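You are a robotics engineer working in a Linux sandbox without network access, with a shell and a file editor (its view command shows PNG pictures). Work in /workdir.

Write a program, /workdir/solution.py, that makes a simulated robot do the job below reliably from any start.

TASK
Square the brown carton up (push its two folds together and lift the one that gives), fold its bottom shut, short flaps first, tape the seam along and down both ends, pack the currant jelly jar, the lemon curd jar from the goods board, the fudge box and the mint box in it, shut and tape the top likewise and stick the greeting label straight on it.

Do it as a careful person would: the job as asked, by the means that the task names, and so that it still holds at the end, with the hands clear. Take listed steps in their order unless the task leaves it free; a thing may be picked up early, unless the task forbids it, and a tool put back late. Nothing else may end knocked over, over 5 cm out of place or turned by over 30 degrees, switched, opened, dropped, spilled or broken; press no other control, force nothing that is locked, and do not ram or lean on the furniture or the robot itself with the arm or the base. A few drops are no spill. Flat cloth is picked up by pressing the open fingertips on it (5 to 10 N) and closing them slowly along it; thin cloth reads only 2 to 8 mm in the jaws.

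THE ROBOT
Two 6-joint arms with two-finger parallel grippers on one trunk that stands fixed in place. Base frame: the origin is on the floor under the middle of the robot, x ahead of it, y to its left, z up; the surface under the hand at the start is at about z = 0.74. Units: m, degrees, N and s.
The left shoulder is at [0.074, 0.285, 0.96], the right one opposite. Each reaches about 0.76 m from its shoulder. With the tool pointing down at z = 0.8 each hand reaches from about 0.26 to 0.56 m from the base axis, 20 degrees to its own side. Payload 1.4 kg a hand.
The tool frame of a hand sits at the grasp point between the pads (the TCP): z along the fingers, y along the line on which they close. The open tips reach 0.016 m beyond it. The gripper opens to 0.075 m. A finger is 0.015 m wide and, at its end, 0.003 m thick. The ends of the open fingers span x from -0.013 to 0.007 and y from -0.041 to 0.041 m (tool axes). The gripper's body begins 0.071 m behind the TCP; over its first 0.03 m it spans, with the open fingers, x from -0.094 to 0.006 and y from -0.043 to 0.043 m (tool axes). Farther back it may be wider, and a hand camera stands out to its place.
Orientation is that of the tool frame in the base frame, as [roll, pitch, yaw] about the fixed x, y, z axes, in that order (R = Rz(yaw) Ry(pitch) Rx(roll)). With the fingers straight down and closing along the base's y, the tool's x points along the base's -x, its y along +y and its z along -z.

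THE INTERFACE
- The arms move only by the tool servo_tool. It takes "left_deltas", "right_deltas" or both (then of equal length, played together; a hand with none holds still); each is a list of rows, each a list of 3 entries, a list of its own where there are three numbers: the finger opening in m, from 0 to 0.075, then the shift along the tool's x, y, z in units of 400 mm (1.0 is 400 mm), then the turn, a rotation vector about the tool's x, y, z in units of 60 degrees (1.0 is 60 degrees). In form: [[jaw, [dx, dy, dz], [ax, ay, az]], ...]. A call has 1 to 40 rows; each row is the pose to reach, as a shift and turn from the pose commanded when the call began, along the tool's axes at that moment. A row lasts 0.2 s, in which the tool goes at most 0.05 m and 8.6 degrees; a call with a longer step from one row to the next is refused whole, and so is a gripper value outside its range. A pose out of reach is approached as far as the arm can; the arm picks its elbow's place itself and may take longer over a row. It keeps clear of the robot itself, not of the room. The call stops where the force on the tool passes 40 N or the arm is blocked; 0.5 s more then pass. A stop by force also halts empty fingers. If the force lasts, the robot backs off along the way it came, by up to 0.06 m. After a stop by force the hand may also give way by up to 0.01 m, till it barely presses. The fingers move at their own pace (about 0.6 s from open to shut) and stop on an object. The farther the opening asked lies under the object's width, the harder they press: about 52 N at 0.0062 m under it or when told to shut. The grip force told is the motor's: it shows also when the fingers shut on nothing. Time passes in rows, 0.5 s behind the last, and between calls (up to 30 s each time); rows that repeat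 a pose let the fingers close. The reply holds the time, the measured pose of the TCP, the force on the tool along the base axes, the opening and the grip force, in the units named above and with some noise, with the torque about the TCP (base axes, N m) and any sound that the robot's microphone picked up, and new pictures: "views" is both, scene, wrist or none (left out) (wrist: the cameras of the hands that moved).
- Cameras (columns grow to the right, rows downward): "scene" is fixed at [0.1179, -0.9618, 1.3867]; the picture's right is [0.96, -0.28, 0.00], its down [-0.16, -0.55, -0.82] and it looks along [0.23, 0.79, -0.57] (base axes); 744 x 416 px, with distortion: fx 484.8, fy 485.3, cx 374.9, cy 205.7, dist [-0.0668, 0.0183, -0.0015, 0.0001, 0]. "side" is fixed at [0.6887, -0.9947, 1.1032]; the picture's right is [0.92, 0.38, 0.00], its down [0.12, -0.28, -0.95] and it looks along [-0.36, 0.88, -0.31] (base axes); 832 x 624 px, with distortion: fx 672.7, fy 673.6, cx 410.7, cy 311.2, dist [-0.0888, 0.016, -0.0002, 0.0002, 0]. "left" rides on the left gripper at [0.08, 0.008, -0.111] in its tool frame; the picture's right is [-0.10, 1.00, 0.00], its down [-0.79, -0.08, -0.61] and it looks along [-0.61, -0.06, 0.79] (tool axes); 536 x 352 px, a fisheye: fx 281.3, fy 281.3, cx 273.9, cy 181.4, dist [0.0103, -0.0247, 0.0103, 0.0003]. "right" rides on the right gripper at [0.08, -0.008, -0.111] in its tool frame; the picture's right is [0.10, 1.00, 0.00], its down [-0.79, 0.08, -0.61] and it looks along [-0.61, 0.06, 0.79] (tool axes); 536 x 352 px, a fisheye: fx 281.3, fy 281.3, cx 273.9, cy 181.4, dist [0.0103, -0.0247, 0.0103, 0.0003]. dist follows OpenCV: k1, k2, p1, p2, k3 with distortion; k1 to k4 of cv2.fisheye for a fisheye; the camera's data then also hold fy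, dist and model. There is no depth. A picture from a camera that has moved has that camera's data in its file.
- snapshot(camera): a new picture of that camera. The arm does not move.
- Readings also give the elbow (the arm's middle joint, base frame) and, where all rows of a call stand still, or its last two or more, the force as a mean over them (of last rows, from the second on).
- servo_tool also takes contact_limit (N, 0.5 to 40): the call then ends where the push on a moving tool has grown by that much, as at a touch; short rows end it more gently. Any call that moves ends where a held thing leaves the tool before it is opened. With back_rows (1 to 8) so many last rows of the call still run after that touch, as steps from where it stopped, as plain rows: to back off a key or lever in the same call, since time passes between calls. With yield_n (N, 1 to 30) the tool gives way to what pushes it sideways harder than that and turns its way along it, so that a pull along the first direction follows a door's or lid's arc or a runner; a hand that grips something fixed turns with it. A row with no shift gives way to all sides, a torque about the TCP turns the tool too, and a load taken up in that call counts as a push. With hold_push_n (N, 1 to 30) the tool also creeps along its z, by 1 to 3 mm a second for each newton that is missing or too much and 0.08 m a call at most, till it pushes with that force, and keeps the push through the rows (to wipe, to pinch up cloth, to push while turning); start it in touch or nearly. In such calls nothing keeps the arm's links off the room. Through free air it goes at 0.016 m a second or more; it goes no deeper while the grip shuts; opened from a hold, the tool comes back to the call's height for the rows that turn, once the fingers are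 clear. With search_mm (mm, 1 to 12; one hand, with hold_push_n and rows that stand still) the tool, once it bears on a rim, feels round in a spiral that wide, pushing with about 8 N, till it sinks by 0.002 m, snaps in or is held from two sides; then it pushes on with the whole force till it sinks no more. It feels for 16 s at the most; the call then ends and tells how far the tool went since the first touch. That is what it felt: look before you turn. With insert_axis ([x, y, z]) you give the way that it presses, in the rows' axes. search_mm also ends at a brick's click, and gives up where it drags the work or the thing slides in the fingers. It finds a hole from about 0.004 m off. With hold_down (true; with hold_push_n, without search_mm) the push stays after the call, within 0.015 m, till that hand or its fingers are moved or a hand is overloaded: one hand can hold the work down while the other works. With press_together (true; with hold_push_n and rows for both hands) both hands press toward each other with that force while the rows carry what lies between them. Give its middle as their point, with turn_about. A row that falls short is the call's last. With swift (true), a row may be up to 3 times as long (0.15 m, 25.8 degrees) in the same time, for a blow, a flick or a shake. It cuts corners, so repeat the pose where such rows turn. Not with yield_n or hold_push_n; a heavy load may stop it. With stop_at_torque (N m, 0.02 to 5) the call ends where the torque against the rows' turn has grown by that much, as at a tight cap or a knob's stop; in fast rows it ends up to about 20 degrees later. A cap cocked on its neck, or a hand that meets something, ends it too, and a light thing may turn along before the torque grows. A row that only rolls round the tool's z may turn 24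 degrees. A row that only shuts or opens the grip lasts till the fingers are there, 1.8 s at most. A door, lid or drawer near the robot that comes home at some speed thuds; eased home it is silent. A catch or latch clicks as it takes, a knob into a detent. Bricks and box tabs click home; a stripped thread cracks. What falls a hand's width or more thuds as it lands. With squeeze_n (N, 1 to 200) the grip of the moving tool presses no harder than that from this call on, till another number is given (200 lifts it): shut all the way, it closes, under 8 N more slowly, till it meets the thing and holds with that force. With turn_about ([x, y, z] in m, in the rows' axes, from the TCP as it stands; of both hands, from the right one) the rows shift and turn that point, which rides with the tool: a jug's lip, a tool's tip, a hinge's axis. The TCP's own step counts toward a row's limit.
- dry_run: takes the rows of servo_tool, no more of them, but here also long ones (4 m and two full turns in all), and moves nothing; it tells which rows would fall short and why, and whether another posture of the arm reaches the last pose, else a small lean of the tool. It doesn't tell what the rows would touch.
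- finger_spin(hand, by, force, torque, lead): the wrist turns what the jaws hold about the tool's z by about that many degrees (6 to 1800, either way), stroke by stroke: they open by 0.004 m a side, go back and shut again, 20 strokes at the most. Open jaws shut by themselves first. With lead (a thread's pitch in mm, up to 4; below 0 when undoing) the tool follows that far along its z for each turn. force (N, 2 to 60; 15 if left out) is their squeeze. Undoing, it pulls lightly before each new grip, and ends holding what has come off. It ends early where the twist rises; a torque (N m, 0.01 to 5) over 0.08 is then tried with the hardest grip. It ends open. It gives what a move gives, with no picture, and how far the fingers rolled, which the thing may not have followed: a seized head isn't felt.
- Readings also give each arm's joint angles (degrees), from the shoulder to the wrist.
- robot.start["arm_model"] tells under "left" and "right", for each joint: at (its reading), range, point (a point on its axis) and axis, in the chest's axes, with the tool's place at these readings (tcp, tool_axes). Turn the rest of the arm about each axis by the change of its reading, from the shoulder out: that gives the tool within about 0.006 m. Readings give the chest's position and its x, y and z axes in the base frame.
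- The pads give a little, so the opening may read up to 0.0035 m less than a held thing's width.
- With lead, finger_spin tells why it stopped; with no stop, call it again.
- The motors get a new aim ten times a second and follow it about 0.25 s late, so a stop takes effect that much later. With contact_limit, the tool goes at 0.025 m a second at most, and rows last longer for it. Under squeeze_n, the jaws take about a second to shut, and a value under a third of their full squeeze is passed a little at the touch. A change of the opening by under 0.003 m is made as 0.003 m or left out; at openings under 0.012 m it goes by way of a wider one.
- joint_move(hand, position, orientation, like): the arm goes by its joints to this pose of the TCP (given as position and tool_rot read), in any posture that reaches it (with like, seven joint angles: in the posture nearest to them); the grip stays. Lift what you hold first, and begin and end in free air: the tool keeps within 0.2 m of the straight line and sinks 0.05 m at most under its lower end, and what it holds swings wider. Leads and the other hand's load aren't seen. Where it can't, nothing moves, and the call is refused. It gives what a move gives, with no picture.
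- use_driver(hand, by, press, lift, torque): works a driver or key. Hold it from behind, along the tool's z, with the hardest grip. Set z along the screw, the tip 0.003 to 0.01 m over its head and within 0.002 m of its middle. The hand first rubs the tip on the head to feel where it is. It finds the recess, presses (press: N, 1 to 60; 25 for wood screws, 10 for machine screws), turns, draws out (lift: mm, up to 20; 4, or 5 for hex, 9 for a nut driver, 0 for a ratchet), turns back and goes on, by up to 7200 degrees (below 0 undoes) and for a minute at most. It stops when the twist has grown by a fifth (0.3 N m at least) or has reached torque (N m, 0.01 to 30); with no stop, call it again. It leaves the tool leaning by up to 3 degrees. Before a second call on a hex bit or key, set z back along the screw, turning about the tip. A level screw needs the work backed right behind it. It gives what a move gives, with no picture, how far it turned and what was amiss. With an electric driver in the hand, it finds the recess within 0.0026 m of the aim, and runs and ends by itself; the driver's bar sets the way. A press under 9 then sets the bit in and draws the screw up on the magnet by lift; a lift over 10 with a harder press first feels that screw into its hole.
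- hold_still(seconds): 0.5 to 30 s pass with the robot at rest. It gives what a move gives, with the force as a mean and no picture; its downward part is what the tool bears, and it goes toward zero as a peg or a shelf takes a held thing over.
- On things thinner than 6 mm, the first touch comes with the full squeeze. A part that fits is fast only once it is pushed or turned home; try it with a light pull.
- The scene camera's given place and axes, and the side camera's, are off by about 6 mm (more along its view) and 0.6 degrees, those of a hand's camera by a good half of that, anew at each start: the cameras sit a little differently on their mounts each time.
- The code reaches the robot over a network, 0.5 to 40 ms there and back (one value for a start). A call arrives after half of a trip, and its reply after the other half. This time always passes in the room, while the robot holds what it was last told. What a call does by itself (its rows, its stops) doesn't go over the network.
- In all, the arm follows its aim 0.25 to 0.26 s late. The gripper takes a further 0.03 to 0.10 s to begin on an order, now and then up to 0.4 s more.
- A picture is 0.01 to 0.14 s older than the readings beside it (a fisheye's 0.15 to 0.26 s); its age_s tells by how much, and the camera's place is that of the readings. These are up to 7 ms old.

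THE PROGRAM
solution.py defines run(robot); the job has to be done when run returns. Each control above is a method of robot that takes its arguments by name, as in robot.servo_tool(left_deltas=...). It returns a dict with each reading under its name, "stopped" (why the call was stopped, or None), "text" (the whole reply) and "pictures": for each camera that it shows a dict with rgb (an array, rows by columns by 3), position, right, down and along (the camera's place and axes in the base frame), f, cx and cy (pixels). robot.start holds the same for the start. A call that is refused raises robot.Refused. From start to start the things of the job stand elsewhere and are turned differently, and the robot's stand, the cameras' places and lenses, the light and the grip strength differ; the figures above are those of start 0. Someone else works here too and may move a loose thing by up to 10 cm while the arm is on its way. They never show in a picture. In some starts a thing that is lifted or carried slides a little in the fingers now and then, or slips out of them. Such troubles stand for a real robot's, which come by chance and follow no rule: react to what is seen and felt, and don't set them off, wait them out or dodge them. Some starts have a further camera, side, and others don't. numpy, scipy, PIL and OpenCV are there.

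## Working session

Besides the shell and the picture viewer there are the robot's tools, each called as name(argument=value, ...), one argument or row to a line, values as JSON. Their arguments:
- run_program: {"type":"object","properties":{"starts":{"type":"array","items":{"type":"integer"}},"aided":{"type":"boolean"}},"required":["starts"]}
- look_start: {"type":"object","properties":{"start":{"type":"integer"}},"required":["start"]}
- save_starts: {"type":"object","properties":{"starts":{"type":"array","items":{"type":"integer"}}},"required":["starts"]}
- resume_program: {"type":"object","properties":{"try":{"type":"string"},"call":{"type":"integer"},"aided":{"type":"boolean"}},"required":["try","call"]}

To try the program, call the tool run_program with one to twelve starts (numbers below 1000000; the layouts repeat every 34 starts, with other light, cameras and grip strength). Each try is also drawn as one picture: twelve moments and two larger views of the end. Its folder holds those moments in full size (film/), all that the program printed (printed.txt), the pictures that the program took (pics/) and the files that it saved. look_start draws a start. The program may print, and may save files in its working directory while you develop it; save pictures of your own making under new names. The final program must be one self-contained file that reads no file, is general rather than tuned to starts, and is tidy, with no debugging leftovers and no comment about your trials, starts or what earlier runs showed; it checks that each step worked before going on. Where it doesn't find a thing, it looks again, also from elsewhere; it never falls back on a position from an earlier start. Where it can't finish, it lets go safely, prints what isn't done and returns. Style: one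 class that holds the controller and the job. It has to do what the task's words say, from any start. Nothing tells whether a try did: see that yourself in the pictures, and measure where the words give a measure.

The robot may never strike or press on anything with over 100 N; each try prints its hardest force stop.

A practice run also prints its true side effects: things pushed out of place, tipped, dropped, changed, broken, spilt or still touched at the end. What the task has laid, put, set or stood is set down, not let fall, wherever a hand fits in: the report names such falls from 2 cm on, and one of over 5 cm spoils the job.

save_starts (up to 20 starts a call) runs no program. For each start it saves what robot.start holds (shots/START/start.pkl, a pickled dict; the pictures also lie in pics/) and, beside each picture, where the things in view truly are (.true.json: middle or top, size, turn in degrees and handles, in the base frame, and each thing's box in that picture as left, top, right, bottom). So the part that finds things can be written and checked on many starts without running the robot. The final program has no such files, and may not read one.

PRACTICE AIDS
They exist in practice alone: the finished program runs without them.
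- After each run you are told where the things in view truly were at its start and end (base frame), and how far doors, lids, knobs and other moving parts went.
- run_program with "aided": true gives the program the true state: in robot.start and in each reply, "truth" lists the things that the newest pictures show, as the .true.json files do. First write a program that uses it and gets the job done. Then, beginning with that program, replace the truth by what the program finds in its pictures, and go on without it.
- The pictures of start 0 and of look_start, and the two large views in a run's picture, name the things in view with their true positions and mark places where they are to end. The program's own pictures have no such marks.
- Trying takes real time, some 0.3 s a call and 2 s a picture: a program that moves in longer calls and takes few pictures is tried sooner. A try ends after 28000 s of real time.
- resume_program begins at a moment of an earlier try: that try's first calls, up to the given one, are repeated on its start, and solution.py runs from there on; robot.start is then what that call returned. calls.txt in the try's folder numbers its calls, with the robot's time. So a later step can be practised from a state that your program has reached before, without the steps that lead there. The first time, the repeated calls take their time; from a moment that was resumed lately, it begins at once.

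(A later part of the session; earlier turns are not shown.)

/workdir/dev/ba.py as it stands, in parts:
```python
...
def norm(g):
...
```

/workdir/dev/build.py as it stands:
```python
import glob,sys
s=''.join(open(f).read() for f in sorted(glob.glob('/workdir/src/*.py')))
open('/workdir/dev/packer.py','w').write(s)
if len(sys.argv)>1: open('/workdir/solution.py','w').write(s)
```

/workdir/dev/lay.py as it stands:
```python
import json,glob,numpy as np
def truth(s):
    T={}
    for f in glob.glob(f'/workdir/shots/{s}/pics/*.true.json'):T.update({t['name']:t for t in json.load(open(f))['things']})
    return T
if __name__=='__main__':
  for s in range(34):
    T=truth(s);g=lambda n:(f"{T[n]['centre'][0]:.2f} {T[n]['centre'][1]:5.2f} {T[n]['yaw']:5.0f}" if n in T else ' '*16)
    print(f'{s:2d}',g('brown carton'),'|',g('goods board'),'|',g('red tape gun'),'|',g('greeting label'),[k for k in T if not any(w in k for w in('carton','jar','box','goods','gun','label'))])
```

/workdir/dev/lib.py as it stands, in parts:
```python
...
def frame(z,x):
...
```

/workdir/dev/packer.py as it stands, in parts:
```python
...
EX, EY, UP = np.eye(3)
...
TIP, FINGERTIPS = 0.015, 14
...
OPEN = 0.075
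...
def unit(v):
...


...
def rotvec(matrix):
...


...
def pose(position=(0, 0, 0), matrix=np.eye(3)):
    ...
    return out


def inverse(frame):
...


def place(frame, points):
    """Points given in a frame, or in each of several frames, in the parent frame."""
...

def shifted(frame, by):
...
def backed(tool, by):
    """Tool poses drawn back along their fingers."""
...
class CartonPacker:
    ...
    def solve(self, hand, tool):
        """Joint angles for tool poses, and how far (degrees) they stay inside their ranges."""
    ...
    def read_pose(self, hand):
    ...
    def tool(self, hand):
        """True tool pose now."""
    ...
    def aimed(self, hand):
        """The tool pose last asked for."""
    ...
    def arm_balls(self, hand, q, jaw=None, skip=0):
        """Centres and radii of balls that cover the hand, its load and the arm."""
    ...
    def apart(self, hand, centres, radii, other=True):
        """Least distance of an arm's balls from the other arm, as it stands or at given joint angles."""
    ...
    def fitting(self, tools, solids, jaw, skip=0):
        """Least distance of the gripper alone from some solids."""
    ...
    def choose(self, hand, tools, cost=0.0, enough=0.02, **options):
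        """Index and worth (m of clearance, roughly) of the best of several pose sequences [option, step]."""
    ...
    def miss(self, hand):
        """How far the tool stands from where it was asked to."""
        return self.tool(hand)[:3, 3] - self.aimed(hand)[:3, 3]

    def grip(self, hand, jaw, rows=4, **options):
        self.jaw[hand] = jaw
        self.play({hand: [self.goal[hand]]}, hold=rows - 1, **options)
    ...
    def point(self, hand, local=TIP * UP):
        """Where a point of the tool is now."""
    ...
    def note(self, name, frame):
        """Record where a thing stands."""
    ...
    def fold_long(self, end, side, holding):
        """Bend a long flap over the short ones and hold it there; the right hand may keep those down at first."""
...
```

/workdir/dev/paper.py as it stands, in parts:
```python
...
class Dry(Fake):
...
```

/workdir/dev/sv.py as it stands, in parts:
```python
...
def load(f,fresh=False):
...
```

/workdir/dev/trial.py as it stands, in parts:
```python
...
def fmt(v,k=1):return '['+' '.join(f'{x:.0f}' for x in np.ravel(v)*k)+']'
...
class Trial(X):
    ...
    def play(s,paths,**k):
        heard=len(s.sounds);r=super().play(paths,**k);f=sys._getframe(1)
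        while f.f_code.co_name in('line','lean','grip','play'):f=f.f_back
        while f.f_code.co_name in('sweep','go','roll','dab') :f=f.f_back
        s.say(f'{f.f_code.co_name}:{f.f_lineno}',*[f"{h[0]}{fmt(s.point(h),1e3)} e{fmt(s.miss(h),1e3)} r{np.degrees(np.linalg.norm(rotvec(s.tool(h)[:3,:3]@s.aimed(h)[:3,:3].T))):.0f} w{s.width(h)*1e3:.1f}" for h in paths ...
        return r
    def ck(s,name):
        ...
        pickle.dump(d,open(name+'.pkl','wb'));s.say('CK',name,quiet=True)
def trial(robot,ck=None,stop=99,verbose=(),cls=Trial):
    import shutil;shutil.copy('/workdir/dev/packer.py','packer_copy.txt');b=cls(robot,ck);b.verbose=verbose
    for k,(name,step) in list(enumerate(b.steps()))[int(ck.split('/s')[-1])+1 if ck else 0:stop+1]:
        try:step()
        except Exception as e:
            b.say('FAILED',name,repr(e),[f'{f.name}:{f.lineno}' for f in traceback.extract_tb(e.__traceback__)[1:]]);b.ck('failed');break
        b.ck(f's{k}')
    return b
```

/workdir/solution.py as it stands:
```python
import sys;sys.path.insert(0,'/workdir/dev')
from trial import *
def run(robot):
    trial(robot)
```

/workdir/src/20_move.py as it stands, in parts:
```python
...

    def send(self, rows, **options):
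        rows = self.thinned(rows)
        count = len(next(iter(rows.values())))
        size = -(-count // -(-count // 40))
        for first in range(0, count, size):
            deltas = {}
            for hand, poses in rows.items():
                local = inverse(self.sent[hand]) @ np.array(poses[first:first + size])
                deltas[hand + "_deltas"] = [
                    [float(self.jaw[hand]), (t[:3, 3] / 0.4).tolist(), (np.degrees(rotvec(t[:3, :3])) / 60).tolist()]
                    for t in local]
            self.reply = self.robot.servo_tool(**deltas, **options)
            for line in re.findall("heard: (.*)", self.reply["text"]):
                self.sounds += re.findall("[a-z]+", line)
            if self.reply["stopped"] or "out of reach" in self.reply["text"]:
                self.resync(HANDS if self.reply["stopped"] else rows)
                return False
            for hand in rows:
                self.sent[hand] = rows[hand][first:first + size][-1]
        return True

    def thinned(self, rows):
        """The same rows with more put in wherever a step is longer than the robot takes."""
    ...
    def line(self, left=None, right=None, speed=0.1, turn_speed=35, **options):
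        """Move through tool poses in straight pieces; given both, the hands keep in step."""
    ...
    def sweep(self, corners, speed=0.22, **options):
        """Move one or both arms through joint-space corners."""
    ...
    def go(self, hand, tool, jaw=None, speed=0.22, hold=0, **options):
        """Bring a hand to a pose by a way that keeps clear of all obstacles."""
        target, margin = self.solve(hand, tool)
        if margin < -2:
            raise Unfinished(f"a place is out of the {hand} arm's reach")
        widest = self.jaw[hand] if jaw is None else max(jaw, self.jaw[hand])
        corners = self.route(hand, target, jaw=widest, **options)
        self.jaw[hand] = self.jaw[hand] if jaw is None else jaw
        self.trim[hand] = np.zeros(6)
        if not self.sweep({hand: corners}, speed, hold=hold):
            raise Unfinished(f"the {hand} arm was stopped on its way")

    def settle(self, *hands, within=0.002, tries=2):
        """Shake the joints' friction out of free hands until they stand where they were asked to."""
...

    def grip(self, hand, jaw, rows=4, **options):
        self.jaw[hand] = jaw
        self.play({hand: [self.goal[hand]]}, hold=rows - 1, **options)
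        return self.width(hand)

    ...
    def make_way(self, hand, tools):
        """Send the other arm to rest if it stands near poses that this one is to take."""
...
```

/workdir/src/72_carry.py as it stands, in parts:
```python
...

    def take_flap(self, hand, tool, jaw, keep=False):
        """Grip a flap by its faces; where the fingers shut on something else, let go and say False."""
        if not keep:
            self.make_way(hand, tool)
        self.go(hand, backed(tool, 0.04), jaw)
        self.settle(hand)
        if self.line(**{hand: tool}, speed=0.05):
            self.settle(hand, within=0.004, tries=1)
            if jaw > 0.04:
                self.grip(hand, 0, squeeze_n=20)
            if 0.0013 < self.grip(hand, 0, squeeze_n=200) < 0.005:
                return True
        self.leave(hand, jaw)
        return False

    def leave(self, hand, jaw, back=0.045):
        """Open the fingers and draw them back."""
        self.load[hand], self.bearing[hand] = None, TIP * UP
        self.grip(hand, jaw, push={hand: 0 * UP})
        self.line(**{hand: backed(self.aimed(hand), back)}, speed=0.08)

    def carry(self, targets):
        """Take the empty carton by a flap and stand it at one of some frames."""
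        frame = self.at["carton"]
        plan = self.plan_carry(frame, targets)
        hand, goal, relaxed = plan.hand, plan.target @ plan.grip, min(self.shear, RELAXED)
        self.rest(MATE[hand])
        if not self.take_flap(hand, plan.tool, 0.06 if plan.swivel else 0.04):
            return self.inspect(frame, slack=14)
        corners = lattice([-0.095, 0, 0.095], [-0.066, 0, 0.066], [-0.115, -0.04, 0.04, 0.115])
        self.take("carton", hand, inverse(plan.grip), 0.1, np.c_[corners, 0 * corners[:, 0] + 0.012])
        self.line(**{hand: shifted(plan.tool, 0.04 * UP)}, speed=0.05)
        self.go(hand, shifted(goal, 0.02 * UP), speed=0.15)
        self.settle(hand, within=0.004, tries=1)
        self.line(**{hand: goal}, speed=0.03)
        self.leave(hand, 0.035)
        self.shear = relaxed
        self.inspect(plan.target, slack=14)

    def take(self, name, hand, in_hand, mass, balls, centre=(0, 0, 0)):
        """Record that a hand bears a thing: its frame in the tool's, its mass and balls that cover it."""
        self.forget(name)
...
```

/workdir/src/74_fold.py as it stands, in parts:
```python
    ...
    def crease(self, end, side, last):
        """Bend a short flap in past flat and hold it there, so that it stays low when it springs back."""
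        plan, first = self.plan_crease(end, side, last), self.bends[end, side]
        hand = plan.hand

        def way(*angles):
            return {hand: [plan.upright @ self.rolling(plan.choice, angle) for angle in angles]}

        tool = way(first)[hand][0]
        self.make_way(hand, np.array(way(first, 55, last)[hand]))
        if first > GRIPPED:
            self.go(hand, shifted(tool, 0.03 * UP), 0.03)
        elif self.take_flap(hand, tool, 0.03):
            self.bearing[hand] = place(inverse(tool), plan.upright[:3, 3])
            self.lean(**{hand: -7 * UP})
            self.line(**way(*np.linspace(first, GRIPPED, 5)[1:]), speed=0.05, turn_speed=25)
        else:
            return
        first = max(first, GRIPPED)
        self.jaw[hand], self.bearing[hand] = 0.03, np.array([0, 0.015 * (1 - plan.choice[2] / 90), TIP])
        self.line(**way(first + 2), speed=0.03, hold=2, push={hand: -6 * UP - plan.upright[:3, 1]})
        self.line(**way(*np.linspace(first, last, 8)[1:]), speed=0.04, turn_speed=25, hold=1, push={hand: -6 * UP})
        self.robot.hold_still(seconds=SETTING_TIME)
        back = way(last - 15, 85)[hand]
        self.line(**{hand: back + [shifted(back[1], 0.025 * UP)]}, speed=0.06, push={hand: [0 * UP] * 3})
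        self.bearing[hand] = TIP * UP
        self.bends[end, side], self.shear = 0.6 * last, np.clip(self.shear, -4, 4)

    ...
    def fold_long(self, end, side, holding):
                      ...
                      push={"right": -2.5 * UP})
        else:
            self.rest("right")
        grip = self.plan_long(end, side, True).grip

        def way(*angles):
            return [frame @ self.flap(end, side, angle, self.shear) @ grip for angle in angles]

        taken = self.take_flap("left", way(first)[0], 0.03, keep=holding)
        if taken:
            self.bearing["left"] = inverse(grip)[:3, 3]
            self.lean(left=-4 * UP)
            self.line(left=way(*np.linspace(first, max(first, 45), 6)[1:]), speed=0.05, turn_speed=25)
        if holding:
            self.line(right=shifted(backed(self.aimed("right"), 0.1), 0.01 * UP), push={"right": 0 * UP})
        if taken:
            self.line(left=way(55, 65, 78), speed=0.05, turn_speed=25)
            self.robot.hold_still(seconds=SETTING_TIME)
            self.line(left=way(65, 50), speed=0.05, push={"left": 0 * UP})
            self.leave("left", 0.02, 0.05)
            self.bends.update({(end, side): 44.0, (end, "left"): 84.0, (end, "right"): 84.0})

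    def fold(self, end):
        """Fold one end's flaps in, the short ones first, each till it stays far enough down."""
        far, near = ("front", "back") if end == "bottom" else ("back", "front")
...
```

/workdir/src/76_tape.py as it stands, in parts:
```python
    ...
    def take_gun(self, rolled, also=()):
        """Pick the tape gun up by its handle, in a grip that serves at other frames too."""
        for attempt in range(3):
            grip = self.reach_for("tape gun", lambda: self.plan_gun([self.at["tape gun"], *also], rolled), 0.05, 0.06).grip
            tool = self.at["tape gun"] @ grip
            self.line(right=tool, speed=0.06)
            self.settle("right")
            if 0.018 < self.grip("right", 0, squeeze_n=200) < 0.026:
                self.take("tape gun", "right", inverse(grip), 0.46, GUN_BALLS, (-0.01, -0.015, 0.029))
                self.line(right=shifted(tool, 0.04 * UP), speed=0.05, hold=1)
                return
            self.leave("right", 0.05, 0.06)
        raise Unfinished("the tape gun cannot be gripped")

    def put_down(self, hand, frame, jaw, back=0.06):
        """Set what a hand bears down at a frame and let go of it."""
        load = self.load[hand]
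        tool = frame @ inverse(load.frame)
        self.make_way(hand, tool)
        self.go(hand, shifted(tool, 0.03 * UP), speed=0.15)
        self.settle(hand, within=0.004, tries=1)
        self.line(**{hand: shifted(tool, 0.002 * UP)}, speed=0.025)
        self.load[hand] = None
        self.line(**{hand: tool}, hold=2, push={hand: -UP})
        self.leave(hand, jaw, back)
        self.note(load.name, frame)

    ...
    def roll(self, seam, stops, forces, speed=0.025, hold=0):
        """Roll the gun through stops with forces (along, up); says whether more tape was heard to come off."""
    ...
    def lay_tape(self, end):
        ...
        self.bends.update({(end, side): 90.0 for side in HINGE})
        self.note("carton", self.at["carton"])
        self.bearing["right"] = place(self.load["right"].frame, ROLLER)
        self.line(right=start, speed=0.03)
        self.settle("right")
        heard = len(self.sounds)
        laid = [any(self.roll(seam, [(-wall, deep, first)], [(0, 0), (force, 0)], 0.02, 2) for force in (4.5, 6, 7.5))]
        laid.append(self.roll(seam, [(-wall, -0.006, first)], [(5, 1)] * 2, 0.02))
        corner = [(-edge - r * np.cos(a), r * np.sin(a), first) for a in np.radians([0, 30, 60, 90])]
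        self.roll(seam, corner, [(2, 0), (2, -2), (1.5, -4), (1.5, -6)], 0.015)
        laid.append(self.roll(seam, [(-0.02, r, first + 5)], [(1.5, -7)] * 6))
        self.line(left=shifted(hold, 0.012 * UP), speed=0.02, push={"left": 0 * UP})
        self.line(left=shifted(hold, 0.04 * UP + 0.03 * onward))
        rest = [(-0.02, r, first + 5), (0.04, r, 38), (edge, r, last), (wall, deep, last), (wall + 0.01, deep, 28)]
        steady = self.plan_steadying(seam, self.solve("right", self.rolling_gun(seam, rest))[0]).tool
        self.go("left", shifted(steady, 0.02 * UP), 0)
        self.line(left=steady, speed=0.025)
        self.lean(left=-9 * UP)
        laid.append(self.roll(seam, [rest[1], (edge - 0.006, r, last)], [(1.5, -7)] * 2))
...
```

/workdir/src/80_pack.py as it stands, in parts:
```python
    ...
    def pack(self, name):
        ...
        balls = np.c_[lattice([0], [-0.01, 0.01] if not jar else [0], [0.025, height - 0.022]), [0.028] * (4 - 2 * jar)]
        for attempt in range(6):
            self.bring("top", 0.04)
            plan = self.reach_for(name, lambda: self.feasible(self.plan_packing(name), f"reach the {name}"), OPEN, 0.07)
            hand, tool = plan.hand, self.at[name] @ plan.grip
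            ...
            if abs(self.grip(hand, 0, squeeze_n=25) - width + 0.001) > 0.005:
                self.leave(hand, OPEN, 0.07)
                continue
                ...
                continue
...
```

```bash
cd /workdir; ls runs/071_start27/film runs/071_start3/film; sed -n 108,116p runs/071_start3/calls.txt | cut -c1-250; ls runs/05[0-3]_start3/*.py; cat runs/052_start3/solution.py | head -60
```

```text
runs/071_start27/film:
00_0s.png
01_21s.png
02_77s.png
03_93s.png
04_131s.png
05_158s.png
06_216s.png
07_265s.png
08_352s.png
09_412s.png
10_511s.png
11_573s.png

runs/071_start3/film:
00_0s.png
01_21s.png
02_33s.png
03_84s.png
04_101s.png
05_126s.png
06_154s.png
07_173s.png
08_214s.png
09_262s.png
10_305s.png
11_335s.png
108 280.1 s servo_tool
109 281.6 s servo_tool
110 283.0 s servo_tool
111 285.5 s servo_tool
112 287.3 s servo_tool
113 289.7 s servo_tool
114 305.3 s hold_still
115 306.8 s servo_tool
116 308.4 s servo_tool
runs/050_start3/solution.py
runs/051_start3/solution.py
runs/052_start3/solution.py
runs/053_start3/solution.py
import sys;sys.path.insert(0,'/workdir/dev')
from exp import *
def run(robot):
    b=X(robot,'051_start3/top');B=b.B;m=B[:3,0];c=place(B,[0,0,-.0528]);r=.013
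    P=lambda x,h=0,phi=-15:b.roller(c+x*m+(r+h)*UP,-UP,m,phi)
    H=b.aimed('left');b.line(left=shifted(H,.01*UP),speed=.02,push={'left':0*UP});b.line(left=shifted(H,.05*UP+.06*m));b.state('side')
    b.line(left=pose([.33,.36,.95],attitude(10,20)),speed=.2)
    b.line(right=P(-.035,.012),speed=.02,push={'right':0*UP});b.state('side');b.ck('free')
    for x,dwell in((-.013,3),(.013,0)):
        b.line(right=P(x,.008),speed=.03,push={'right':0*UP});b.settle('right',within=0);b.rl('over')
        for F in(0,1,2,3,4,5,6,7):
            b.line(right=P(x),speed=.01,hold=1+5*dwell,push={'right':-F*UP});b.rl(F)
            if 'rip' in b.reply['text'].replace('grip',''):break
    for x in np.arange(.018,.1,.005):b.line(right=P(x,0,-15-35*x/.1),speed=.02,push={'right':1.5*m-7*UP});b.rl(round(x*1e3))
    b.state('side');b.ck('end')
```

View /workdir/runs/071_start27/film.png

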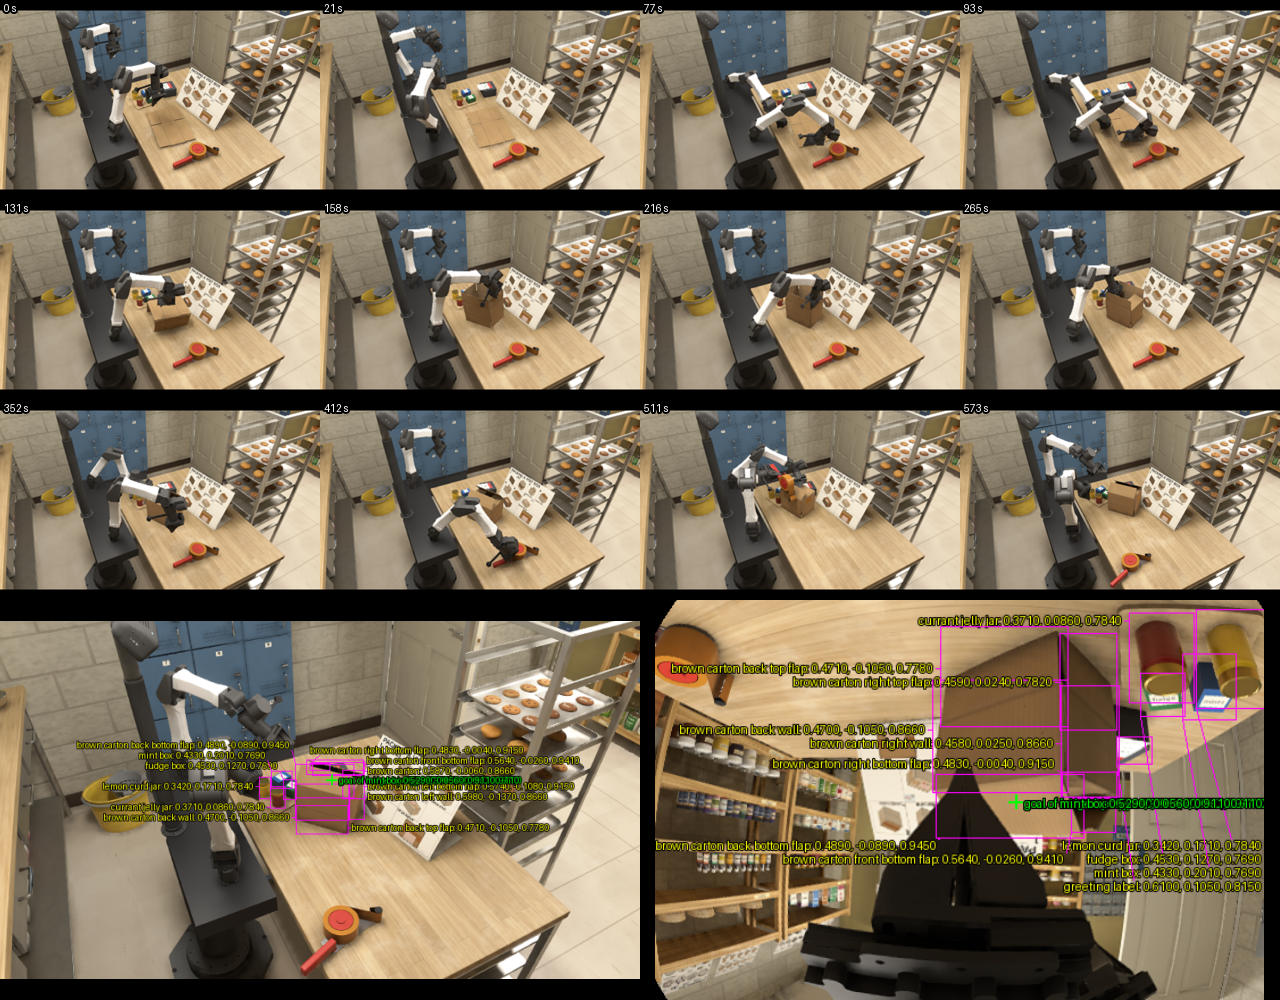

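```bash
cd /workdir; python3 - <<'E'
from PIL import Image
a=Image.open('runs/071_start3/film/10_305s.png');b=Image.open('runs/071_start27/film/10_511s.png');print(a.size)
w,h=a.size
im=Image.new('RGB',(1200,560))
im.paste(a.crop((int(w*.28),int(h*.1),int(w*.62),int(h*.66))).resize((600,560),Image.LANCZOS),(0,0))
im.paste(b.crop((int(w*.28),int(h*.1),int(w*.62),int(h*.66))).resize((600,560),Image.LANCZOS),(600,0))
im.save('tmp/m1.png')
E
grep -n "def roller" -A8 dev/exp_old.py; cat runs/051_start3/solution.py | tail -22
```

```text
(640, 400)
73:    def roller(s,p,n,m,phi):
74-        "tool pose with roller centre at p"
75-        n,m=np.array(n,float),np.array(m,float);c,k=np.cos(np.radians(phi)),np.sin(np.radians(phi))
76-        return pose(p,np.stack([c*n+k*m,k*n-c*m,np.cross(m,n)],1))@pose([-.11,.059,0])@inverse(s.inhand)
77-    def torques(s,h):
78-        q=s.solve(h,s.stand[h]@s.sent[h])[0]-s.solve(h,s.stand[h]@s.read_pose(h))[0];return q*JOINT_STIFFNESS
79-    def rr(s,tag=''):
80-        f=lambda T:place(T@s.inhand,[.11,-.059,0]);p=f(s.tool('right'))
81-        print(f"[{s.robot.n}] {s.reply['time']:.0f}s",tag,'roller',p.round(3),'e',((p-f(s.aimed('right')))*1e3).round(),'r',np.degrees(rotvec(s.tool('right')[:3,:3]@s.aimed('right')[:3,:3].T)).round(),'F',np.round(s.reply['right_ft_force']),'w',s.width('right'))
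import sys;sys.path.insert(0,'/workdir/dev')
from exp import *
def run(robot):
    b=X(robot,'050_start3/near');B=b.B;m=B[:3,0];c=place(B,[0,0,-.0528]);r=.013;e=c-.108*m
    P=lambda p,phi=-15:b.roller(p,-UP,m,phi)
    b.line(right=P(e-(r+.015)*m-.058*UP),speed=.03)
    for F in(0,1,2,3,4):b.line(right=P(e-r*m-.058*UP),speed=.02,hold=2,push={'right':F*m});b.rl(F)
    b.state('side')
    for d in(50,42,34,26,18,10,4):b.line(right=P(e-r*m-d*.001*UP),speed=.02,hold=1,push={'right':4*m+UP});b.rl(d)
    b.state('side');b.ck('edge')
    b.line(right=P(e-r*m),speed=.02,hold=2,push={'right':0*m});b.rl('relax')
    b.line(right=[P(e+r*(-np.cos(a)*m+np.sin(a)*UP)) for a in np.radians([30,60,90])],speed=.02,hold=1);b.rl('corner')
    for F in(1,2,3,4):b.line(right=P(e+r*UP+.005*m),speed=.02,hold=2,push={'right':-F*UP});b.rl(F)
    for d in range(12,75,8):b.line(right=P(e+r*UP+d*.001*m),speed=.02,hold=1,push={'right':1.2*m-4*UP});b.rl(d)
    b.state('side');b.ck('top')
```

View /workdir/tmp/m1.png

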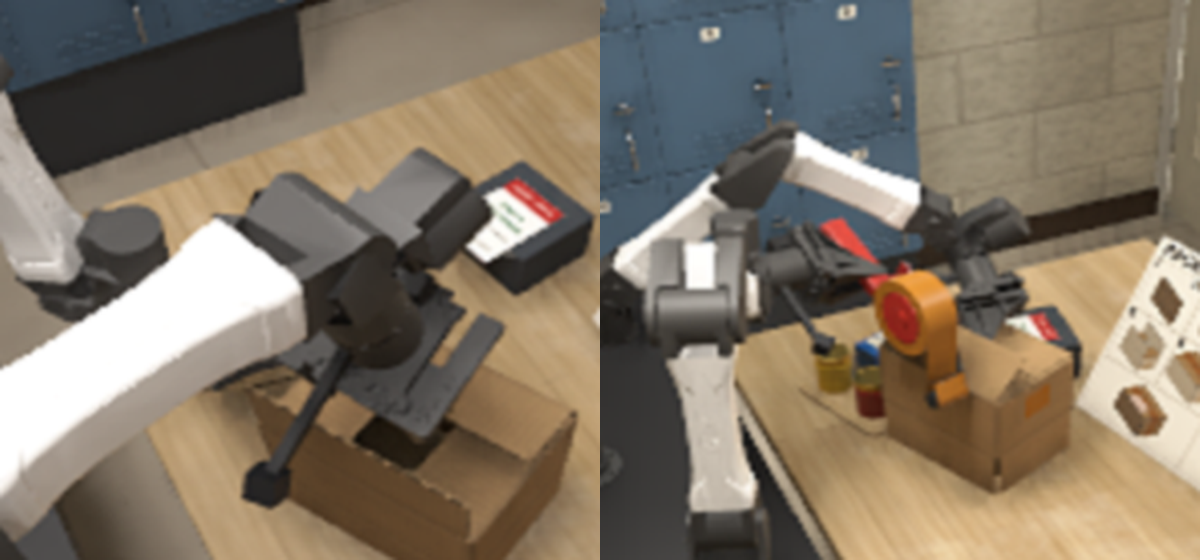

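```bash
cd /workdir; cat > dev/t40.py <<'E'
import sys;sys.path.insert(0,'/workdir/dev')
from paper import *
class P(X):
    def grip(s,hand,jaw,*a,**k):super().grip(hand,jaw,*a,**k);return .003
    def miss(s,h):return 0*UP
    def play(s,paths,**k):
        r=super().play(paths,**k)
        for h in paths:
            c=s.stand[h]@s.sent[h];A=s.aimed(h)
            print(h,np.degrees(s.goal[h]).round(),s.point(h).round(3),'off',np.linalg.norm(c[:3,3]-A[:3,3]).round(3),np.degrees(np.linalg.norm(rotvec(c[:3,:3]@A[:3,:3].T))).round(),'cmdq',np.degrees(s.solve(h,c)[0]-s.offset[h]).round(),'apart',s.apart(h,*s.arm_balls(h,s.goal[h])).round(3),s.apart(h,*s.arm_balls(h,s.solve(h,c)[0])).round(3))
        return r
b=P(Dry(3),'071_start3/s2');L=pickle.load(open('runs/071_start3/look104.pkl','rb'))
b.robot.r.r=dict(b.reply)
b.shear=2;b.bends.update({('bottom','left'):88,('bottom','right'):80});b.note('carton',L['got'])
b.fold_long('bottom','front',True)
E
python3 dev/t40.py
```

```text
right [ 17.  20.  84.  58.  86. -10.] [ 0.449 -0.172  0.96 ] off 0.016 8.0 cmdq [17. 18. 84. 55. 85.  5.] apart 0.065 0.062
right [ 17.  21.  94.  47.  86. -10.] [ 0.443 -0.175  0.897] off 0.012 8.0 cmdq [17. 20. 95. 44. 85.  5.] apart 0.082 0.084
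left [ 24.  27. 124. -60.  52.   1.] [ 0.481 -0.021  0.972] off 0.011 5.0 cmdq [ 25.  26. 124. -52.  56.   5.] apart 0.109 0.105
left [ 28.  32. 115. -57.  55.   1.] [ 0.499 -0.056  0.972] off 0.011 5.0 cmdq [ 29.  31. 115. -48.  59.   5.] apart 0.07 0.065
left [ 28.  32. 115. -57.  55.   1.] [ 0.499 -0.056  0.972] off 0.011 5.0 cmdq [ 29.  31. 115. -48.  59.   5.] apart 0.072 0.068
left [ 28.  32. 115. -57.  55.   1.] [ 0.487 -0.049  0.92 ] off 0.065 15.0 cmdq [ 29.  33. 116. -41.  59.   5.] apart 0.072 0.067
left [ 37.  31. 126. -67.  64. -44.] [ 0.449 -0.062  0.892] off 0.082 18.0 cmdq [ 37.  33. 128. -50.  68. -38.] apart 0.069 0.07
right [ 16.  13.  80.  69.  86. -11.] [ 0.42  -0.191  1.018] off 0.015 8.0 cmdq [16. 11. 79. 66. 84.  4.] apart 0.093 0.099
left [ 40.  40. 129. -78.  68. -77.] [ 0.438 -0.069  0.863] off 0.084 18.0 cmdq [ 41.  41. 131. -62.  72. -71.] apart 0.122 0.163
left [ 37.  32. 127. -69.  65. -49.] [ 0.462 -0.074  0.96 ] off 0.007 5.0 cmdq [ 38.  31. 126. -60.  68. -44.] apart 0.095 0.094
left [ 37.  32. 127. -69.  65. -49.] [ 0.462 -0.074  0.96 ] off 0.007 5.0 cmdq [ 38.  31. 126. -60.  68. -44.] apart 0.092 0.091
left [ 34.  26. 138. -74.  61. -49.] [ 0.436 -0.028  0.957] off 0.011 5.0 cmdq [ 34.  25. 139. -66.  64. -44.] apart 0.135 0.138
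```

```bash
cd /workdir; python3 - <<'E'
def sub(p,*pairs):
    s=open(p).read()
    for a,b in zip(pairs[::2],pairs[1::2]):
        assert s.count(a)==1,(p,s.count(a),a);s=s.replace(a,b)
    open(p,'w').write(s)
open('dev/sub.py','w').write('''def sub(p,*pairs):
    p=p if '/' in p else __import__('glob').glob(f'/workdir/src/{p}*')[0];s=open(p).read()
    for a,b in zip(pairs[::2],pairs[1::2]):
        assert s.count(a)==1,(p,s.count(a),a);s=s.replace(a,b)
    open(p,'w').write(s)
''')
sub('src/20_move.py',
"""    def send(self, rows, **options):
        rows = self.thinned(rows)
        count = len(next(iter(rows.values())))
""","""    def send(self, rows, last_jaw=None, **options):
        \"\"\"Run rows of commanded poses; with last_jaw the fingers change their opening only at the end.\"\"\"
        rows = self.thinned(rows)
        count = len(next(iter(rows.values())))
""",
"""                deltas[hand + "_deltas"] = [
                    [float(self.jaw[hand]), (t[:3, 3] / 0.4).tolist(), (np.degrees(rotvec(t[:3, :3])) / 60).tolist()]
                    for t in local]
""","""                deltas[hand + "_deltas"] = []
                for k, step in enumerate(local, first):
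                    if last_jaw is not None and k >= count - 3:
                        self.jaw[hand] = last_jaw
                    turn = np.degrees(rotvec(step[:3, :3]))
                    deltas[hand + "_deltas"].append([float(self.jaw[hand]), list(step[:3, 3] / 0.4), list(turn / 60)])
""",
"""        self.jaw[hand] = self.jaw[hand] if jaw is None else jaw
        self.trim[hand] = np.zeros(6)
        if not self.sweep({hand: corners}, speed, hold=hold):""",
"""        self.trim[hand] = np.zeros(6)
        if not self.sweep({hand: corners}, speed, hold=2 if jaw not in (None, self.jaw[hand]) else hold, last_jaw=jaw):""")
s=open('src/20_move.py').read().replace("list(step[:3, 3] / 0.4), list(turn / 60)])","(step[:3, 3] / 0.4).tolist(), (turn / 60).tolist()])");open('src/20_move.py','w').write(s)
sub('src/72_carry.py',
'''    def take_flap(self, hand, tool, jaw, keep=False):
        """Grip a flap by its faces; where the fingers shut on something else, let go and say False."""
        if not keep:
            self.make_way(hand, tool)
        self.go(hand, backed(tool, 0.04), jaw)
''','''    def off_flap(self, hand, tool, end, side):
        """The nearest pose, along the fingers or toward the rim, at which a hand is clear of a flap."""
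        flap = self.obstacles[f"carton {end} {side}"]
        ways = unit(np.outer([0, 1, 2, 3], flap.frame[:3, 2]) - np.outer([3, 2, 1, 0], tool[:3, 2]))
        shifts = (np.arange(0.03, 0.1, 0.008)[:, None, None] * ways).reshape(-1, 3)
        tools = pose(tool[:3, 3] + shifts, tool[:3, :3])
        off = np.minimum(self.fitting(tools, [flap], 0), 0.012)
        return tools[self.choose(hand, tools[:, None], 0.05 * np.linalg.norm(shifts, axis=1), off, jaw=0.03, other=False)[0]]

    def take_flap(self, hand, tool, end, side, jaw):
        """Grip a flap by its faces; where the fingers shut on something else, let go and say False."""
        near = self.off_flap(hand, tool, end, side)
        self.go(hand, near, jaw)
''',
'''        self.leave(hand, jaw)
        return False

    def leave(self, hand, jaw, back=0.045):
        """Open the fingers and draw them back."""
        self.load[hand], self.bearing[hand] = None, TIP * UP
        self.grip(hand, jaw, push={hand: 0 * UP})
        self.line(**{hand: backed(self.aimed(hand), back)}, speed=0.08)
''','''        self.leave(hand, jaw, near)
        return False

    def leave(self, hand, jaw, clear):
        """Open the fingers and draw them away to a pose."""
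        self.load[hand], self.bearing[hand] = None, TIP * UP
        self.grip(hand, jaw, push={hand: 0 * UP})
        self.line(**{hand: clear}, speed=0.08)
''',
"self.take_flap(hand, plan.tool, 0.06 if plan.swivel else 0.04)","self.take_flap(hand, plan.tool, \"bottom\", plan.side, 0.06 if plan.swivel else 0.04)",
'''        self.leave(hand, 0.035)
        self.shear = relaxed
''','''        self.shear = relaxed
        self.note("carton", plan.target)
        self.load[hand] = None
        self.leave(hand, 0.035, self.off_flap(hand, goal, "bottom", plan.side))
''')
sub('src/74_fold.py',
"elif self.take_flap(hand, tool, 0.03):","elif self.take_flap(hand, tool, end, side, 0.03):",
'''self.take_flap("left", way(first)[0], 0.03, keep=holding)''','''self.take_flap("left", way(first)[0], end, side, 0.03)''',
'''            self.bearing["left"] = inverse(grip)[:3, 3]
''','''            self.bearing["left"] = place(inverse(grip), np.clip(grip[0, 3], -0.06, 0.06) * EX)
''',
'''            self.leave("left", 0.02, 0.05)
            self.bends.update({(end, side): 44.0, (end, "left"): 84.0, (end, "right"): 84.0})
''','''            self.bends.update({(end, side): 44.0, (end, "left"): 84.0, (end, "right"): 84.0})
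            self.note("carton", frame)
            self.leave("left", 0.025, self.off_flap("left", way(47)[0], end, side))
''',"way(65, 50)","way(65, 47)")
sub('src/76_tape.py',
'''self.leave("right", 0.05, 0.06)''','''self.leave("right", 0.05, backed(tool, 0.06))''',
"self.leave(hand, jaw, back)","self.leave(hand, jaw, backed(tool, back))",
'''        corner = [(-edge - r * np.cos(a), r * np.sin(a), first) for a in np.radians([0, 30, 60, 90])]
        self.roll(seam, corner, [(2, 0), (2, -2), (1.5, -4), (1.5, -6)], 0.015)
''','''        seam = shifted(seam, np.clip(self.astray("right") @ onward, -0.005, 0.015) * onward)
        self.roll(seam, [(-wall - 0.002, -0.004, first)], [(0, 0)], 0.01, 2)
        self.roll(seam, [(-wall, r, first), (-edge - 0.004, r + 0.01, first), (-edge + 0.006, r + 0.008, first)], [(0, 0)])
        self.settle("right", within=0.003)
        self.roll(seam, [(-edge + 0.006, r, first)], [(0, -2)], 0.02, 1)
        laid.append(any(self.roll(seam, [(-edge + 0.008, r, first)], [(0, -force)], 0.003, 2) for force in (5, 6.5, 8)))
''')
sub('src/80_pack.py',"self.leave(hand, OPEN, 0.07)","self.leave(hand, OPEN, backed(tool, 0.07))")
sub('src/20_move.py','''    def grip(self''','''    def astray(self, hand):
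        """How far the point that bears on the work stands from where it was asked to."""
        return place(self.tool(hand), self.bearing[hand]) - place(self.aimed(hand), self.bearing[hand])

    def grip(self''')
sub('dev/trial.py',"{fmt(s.point(h),1e3)} e{fmt(s.miss(h),1e3)}","{fmt(s.point(h,s.bearing[h]),1e3)} e{fmt(s.astray(h),1e3)} o{np.linalg.norm((s.sent[h]-s.read_pose(h))[:3,3])*1e3:.0f}")
E
grep -n "miss(" src/*.py | cut -c1-150
```

```text
src/20_move.py:124:            off = [h for h in hands if np.linalg.norm(self.miss(h)) > within]
src/20_move.py:140:    def miss(self, hand):
src/70_square.py:124:            if not went or np.linalg.norm(self.miss("right")) > 0.03 or self.miss("right") @ out < -0.013:
src/76_tape.py:111:        if self.miss("left")[2] > 0.012:
```

```bash
cd /workdir; python3 - <<'E'
import sys;sys.path.insert(0,'dev')
from sub import sub
sub('20_','''        """How far the tool stands from where it was asked to."""
        return self.tool(hand)[:3, 3] - self.aimed(hand)[:3, 3]

    def astray(self, hand):
''','')
sub('76_','self.astray(','self.miss(')
sub('dev/trial.py','s.astray(h)','s.miss(h)')
sub('dev/trial.py','''def trial(robot,ck=None,stop=99,verbose=(),cls=Trial):
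''','''def trial(robot,ck=None,stop=99,verbose=(),cls=Trial):
    me=os.getcwd().split('_start')[-1]
    if isinstance(ck,dict):ck=ck[int(me)];ck=f"{ck.split('/')[0]}_start{me}/{ck.split('/')[1]}"
''')
E
grep -h "CK s" runs/071_start*/log.txt | cut -c1-50 | tr '\n' ';'
cat > solution.py <<'E'
import sys;sys.path.insert(0,'/workdir/dev')
from trial import *
def run(robot):
    trial(robot,{27:'071/s3',3:'071/s2',2:'071/s1',0:'071/s1'},stop=5)
E
OMP_NUM_THREADS=1 timeout 200 python3 dev/onpaper.py 27
```

```text
[29] 36s real 151 cpu 41 CK s0;[70] 143s real 322 cpu 58 CK s1;[29] 35s real 157 cpu 41 CK s0;[58] 127s real 299 cpu 58 CK s1;[29] 36s real 158 cpu 41 CK s0;[58] 124s real 296 cpu 57 CK s1;[73] 170s real 386 cpu 67 CK s2;[136] 364s real 657 cpu 77 CK s3;[29] 36s real 165 cpu 42 CK s0;[58] 128s real 308 cpu 61 CK s1;[73] 173s real 398 cpu 66 CK s2;27 | squa8 | carrR10 | creaR8 creaR7 hold8 long12 long12 | gunR12 gunR12 shut12 stea16 | pinc12 pinc12 | packR8 | packR1 | packL7 packR3 | packL8 packR-5 | creaR12 creaR0 hold8 long6 long12 | gunR12 shut12 stea20 | labeL6 | gunR12 | | 884s/44s
```

resume_program(
  try="071_start27",
  call=136,
  aided=true,
)

```text
start 27: the program ran to its end; ended at 721 s after 157 calls; force stops 0; side effects: none; picture: runs/072_start27/film.png
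truly, at the start (base frame, m): brown carton middle [0.479, -0.176, 0.742], turned -99.0 degrees; currant jelly jar middle [0.366, 0.055, 0.784], turned 92.0 degrees; brown carton inside top [0.435, -0.169, 0.818], turned -99.0 degrees; lemon curd jar middle [0.364, 0.145, 0.784], turned 92.0 degrees; fudge box middle [0.461, 0.058, 0.769], turned 92.0 degrees; mint box middle [0.459, 0.148, 0.769], turned 92.0 degrees; greeting label middle [0.61, 0.105, 0.815], turned -98.0 degrees; brown carton front bottom flap middle [0.391, -0.163, 0.742], turned to 0.0 degrees (shut 90.0, open 0.0); brown carton left bottom flap middle [0.399, -0.133, 0.748], turned to 0.0 degrees (shut 90.0, open 0.0); brown carton back bottom flap middle [0.368, -0.311, 0.751], turned to 0.0 degrees (shut 90.0, open 0.0); brown carton left wall middle [0.483, -0.146, 0.748], turned to 2.0 degrees (shut 90.0, open 0.0); brown carton right bottom flap middle [0.368, -0.341, 0.744], turned to -0.0 degrees (shut 90.0, open 0.0); brown carton back wall middle [0.456, -0.324, 0.751], turned to 178.0 degrees (shut 90.0, open 0.0); brown carton right wall middle [0.452, -0.354, 0.744], turned to 2.0 degrees (shut 90.0, open 0.0); brown carton left top flap middle [0.567, -0.159, 0.748], turned to 0.0 degrees (shut 90.0, open 0.0); brown carton front top flap middle [0.567, -0.189, 0.742], turned to 0.0 degrees (shut 90.0, open 0.0)
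truly, at the end (base frame, m): brown carton middle [0.52, -0.128, 0.866], turned 121.0 degrees; currant jelly jar middle [0.366, 0.055, 0.784], turned 92.0 degrees; brown carton inside top [0.454, -0.167, 0.911], turned 121.0 degrees; lemon curd jar middle [0.364, 0.145, 0.784], turned 92.0 degrees; fudge box middle [0.461, 0.058, 0.769], turned 92.0 degrees; mint box middle [0.459, 0.148, 0.769], turned 92.0 degrees; greeting label middle [0.61, 0.105, 0.815], turned -98.0 degrees; brown carton right bottom flap middle [0.417, -0.108, 0.913], turned to 89.9 degrees (shut 90.0, open 0.0); brown carton back bottom flap middle [0.42, -0.185, 0.917], turned to 90.2 degrees (shut 90.0, open 0.0); brown carton left bottom flap middle [0.49, -0.225, 0.913], turned to 89.8 degrees (shut 90.0, open 0.0); brown carton right wall middle [0.398, -0.075, 0.866], turned to 88.8 degrees (shut 90.0, open 0.0); brown carton front bottom flap middle [0.487, -0.147, 0.917], turned to 90.1 degrees (shut 90.0, open 0.0); brown carton back wall middle [0.387, -0.205, 0.866], turned to 91.2 degrees (shut 90.0, open 0.0); brown carton left wall middle [0.509, -0.258, 0.866], turned to 88.8 degrees (shut 90.0, open 0.0); brown carton right top flap middle [0.398, -0.075, 0.781], turned to -0.0 degrees (shut 90.0, open 0.0); brown carton back top flap middle [0.388, -0.204, 0.778], turned to 1.1 degrees (shut 90.0, open 0.0)
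truly, parts that move: brown carton front bottom flap turns from 90 (shut) to 0 (open) degrees: 0 at the start, -6.9 to 90.3 on the way, 90.1 at the end; brown carton left bottom flap turns from 90 (shut) to 0 (open) degrees: 0 at the start, -6.3 to 130.7 on the way, 89.8 at the end; brown carton back bottom flap turns from 90 (shut) to 0 (open) degrees: 0 at the start, -1.5 to 90.3 on the way, 90.2 at the end; brown carton left wall turns from 90 (shut) to 0 (open) degrees: 2 at the start, 2 to 135 on the way, 88.8 at the end; brown carton right bottom flap turns from 90 (shut) to 0 (open) degrees: -0 at the start, -0.1 to 131.5 on the way, 89.9 at the end; brown carton back wall turns from 90 (shut) to 0 (open) degrees: 178 at the start, 45 to 178 on the way, 91.2 at the end; brown carton right wall turns from 90 (shut) to 0 (open) degrees: 2 at the start, 2 to 135 on the way, 88.8 at the end; brown carton left top flap turns from 90 (shut) to 0 (open) degrees: 0 at the start, 0 to 0 on the way, 0 at the end
[144] 381s found tape gun [505 -550] err [-2 3] 1
[153] 400s found tape gun [505 -550] err [-2 3] 1
[167] 427s found tape gun [318 -548] err [-3 3] 1
[172] 433s found tape gun [318 -548] err [-3 3] 0
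[223] 560s inspect(2) [471 -140 867] 122 err [-5 0 1] [0 -0 1] shear 2/1 fit 0.67 bl90/90 br90/90 bf90/90 bb90/90
[228] 570s found tape gun [319 -545] err [-4 4] 0
[234] 577s found tape gun [319 -545] err [-4 3] 1
[281] 696s inspect(2) [468 -127 867] 124 err [-5 -0 1] [0 -0 0] shear 2/1 fit 0.66 bl90/90 br90/90 bf90/90 bb90/90
[293] 721s inspect(2) [448 -166 867] 121 err [-5 0 1] [-0 0 0] shear 2/1 fit 0.61 bl90/90 br90/90 bf90/90 bb90/90
[293] 721s FAILED taping its bottom Unfinished('the tape does not hold on the bottom') ['<lambda>:2077', 'tape:1837']
```

```bash
cd /workdir; d=$(ls -d runs/*_start27 | tail -1); grep -A60 'lay_tape' $d/log.txt | grep -v None | cut -c1-130 | head -48
```

```text
[179] 448s lay_tape:1774 l[446 -101 1001] e[-2 3 1] o6 r0 w74.9 
[180] 455s lay_tape:1775 r[556 -261 1067] e[0 3 1] o47 r0 w21.8 
[183] 461s lay_tape:1777 l[448 -103 945] e[-1 0 5] o56 r0 w75.0 
[184] 463s lay_tape:1779 l[449 -104 925] e[1 -0 3] o92 r0 w26.2 
[185] 464s lay_tape:1785 r[548 -274 874] e[2 1 0] o47 r0 w21.8 
[188] 470s <genexpr>:1788 r[528 -243 872] e[-8 15 -2] o36 r3 w21.8 rip 
[189] 472s lay_tape:1789 r[527 -242 911] e[-8 16 -2] o48 r3 w21.8 
[190] 475s lay_tape:1791 r[527 -245 916] e[-2 1 0] o45 r1 w21.8 
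[191] 477s lay_tape:1792 r[521 -228 943] e[2 -0 2] o45 r0 w21.8 
[193] 480s lay_tape:1794 r[514 -229 929] e[-5 -1 -4] o28 r1 w21.8 
[194] 482s <genexpr>:1795 r[515 -229 930] e[-2 -2 -3] o3 r1 w21.8 snap rip 
[195] 487s lay_tape:1796 r[472 -149 930] e[-6 7 -3] o26 r2 w21.8 rip rip rip 
[196] 488s lay_tape:1797 l[450 -105 930] e[2 -1 -2] o8 r0 w26.2 
[197] 489s lay_tape:1798 l[435 -78 957] e[1 -0 -3] o5 r0 w26.2 
[198] 494s lay_tape:1801 l[479 -41 941] e[-1 -0 1] o6 r0 w0.0 
[199] 495s lay_tape:1802 l[479 -41 921] e[-1 -0 1] o6 r0 w0.0 
[200] 496s lay_tape:1803 l[478 -41 921] e[-2 -0 1] o64 r0 w0.0 
[202] 507s lay_tape:1804 r[404 -24 897] e[-14 25 -36] o21 r6 w21.8 rip rip rip rip rip rip 
[203] 508s lay_tape:1805 l[478 -40 921] e[-1 1 1] o68 r1 w0.0 r[410 -38 907] e[-8 12 -26] o35 r3 w21.8 
[204] 512s lay_tape:1807 r[410 -81 929] e[1 -48 17] o13 r9 w21.8 
[205] 515s <genexpr>:1808 r[416 -98 925] e[7 -66 55] o19 r14 w21.8 
[206] 516s <genexpr>:1808 r[414 -116 925] e[5 -83 56] o15 r17 w21.8 
[207] 518s <genexpr>:1808 r[408 -132 926] e[-0 -99 56] o9 r21 w21.8 
[208] 521s lay_tape:1811 r[422 -128 926] e[14 -95 56] o14 r18 w21.8 
[209] 523s lay_tape:1814 r[395 -9 969] e[1 -3 -1] o38 r0 w21.8 rip 
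[210] 525s lay_tape:1816 l[478 -40 920] e[-2 0 1] o5 r1 w0.0 
[211] 526s lay_tape:1817 l[477 -39 941] e[-2 1 -4] o11 r2 w0.0 
[212] 530s rest:607 l[357 444 970] e[-2 3 1] o4 r1 w0.0 
[214] 542s put_down:1718 r[249 -598 781] e[-1 3 -3] o20 r1 w21.8 snap 
[216] 546s put_down:1720 r[251 -601 758] e[0 -0 2] o12 r0 w21.8 
[217] 547s put_down:1722 r[249 -601 754] e[-1 0 0] o8 r0 w21.8 
[218] 548s leave:1478 r[249 -600 753] e[-1 2 -1] o4 r0 w49.8 
[219] 549s leave:1479 r[239 -604 812] e[0 2 -1] o7 r0 w49.8 
[220] 554s lookout:1112 l[393 -51 1016] e[-1 -1 -1] o3 r0 w0.0 
[222] 560s lookout:1112 r[368 -206 1027] e[0 3 -1] o6 r1 w0.0 
[223] 560s inspect(2) [471 -140 867] 122 err [-5 0 1] [0 -0 1] shear 2/1 fit 0.67 bl90/90 br90/90 bf90/90 bb90/90
[224] 566s reach_for:1138 r[238 -606 813] e[-1 0 -0] o4 r1 w49.8 
[226] 568s reach_for:1144 r[238 -604 842] e[-1 2 -1] o7 r0 w49.8 
[227] 570s lookout:1112 r[277 -538 875] e[-1 2 -0] o1 r0 w0.0 
[228] 570s found tape gun [319 -545] err [-4 4] 0
[229] 572s reach_for:1138 r[236 -600 814] e[-1 2 0] o3 r0 w49.7 
[232] 575s reach_for:1144 r[237 -601 843] e[-0 1 -0] o6 r0 w49.7 
[233] 577s lookout:1112 r[278 -535 875] e[1 1 -0] o2 r0 w0.0 
[234] 577s found tape gun [319 -545] err [-4 3] 1
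[235] 580s reach_for:1146 r[238 -602 815] e[0 0 2] o3 r0 w50.2 
[236] 581s take_gun:1704 r[248 -596 755] e[-2 3 0] o5 r0 w50.2 
[238] 585s take_gun:1706 r[250 -599 755] e[-1 0 0] o1 r0 w21.8 
[239] 586s take_gun:1708 r[251 -598 793] e[1 1 -1] o23 r0 w21.8 
```

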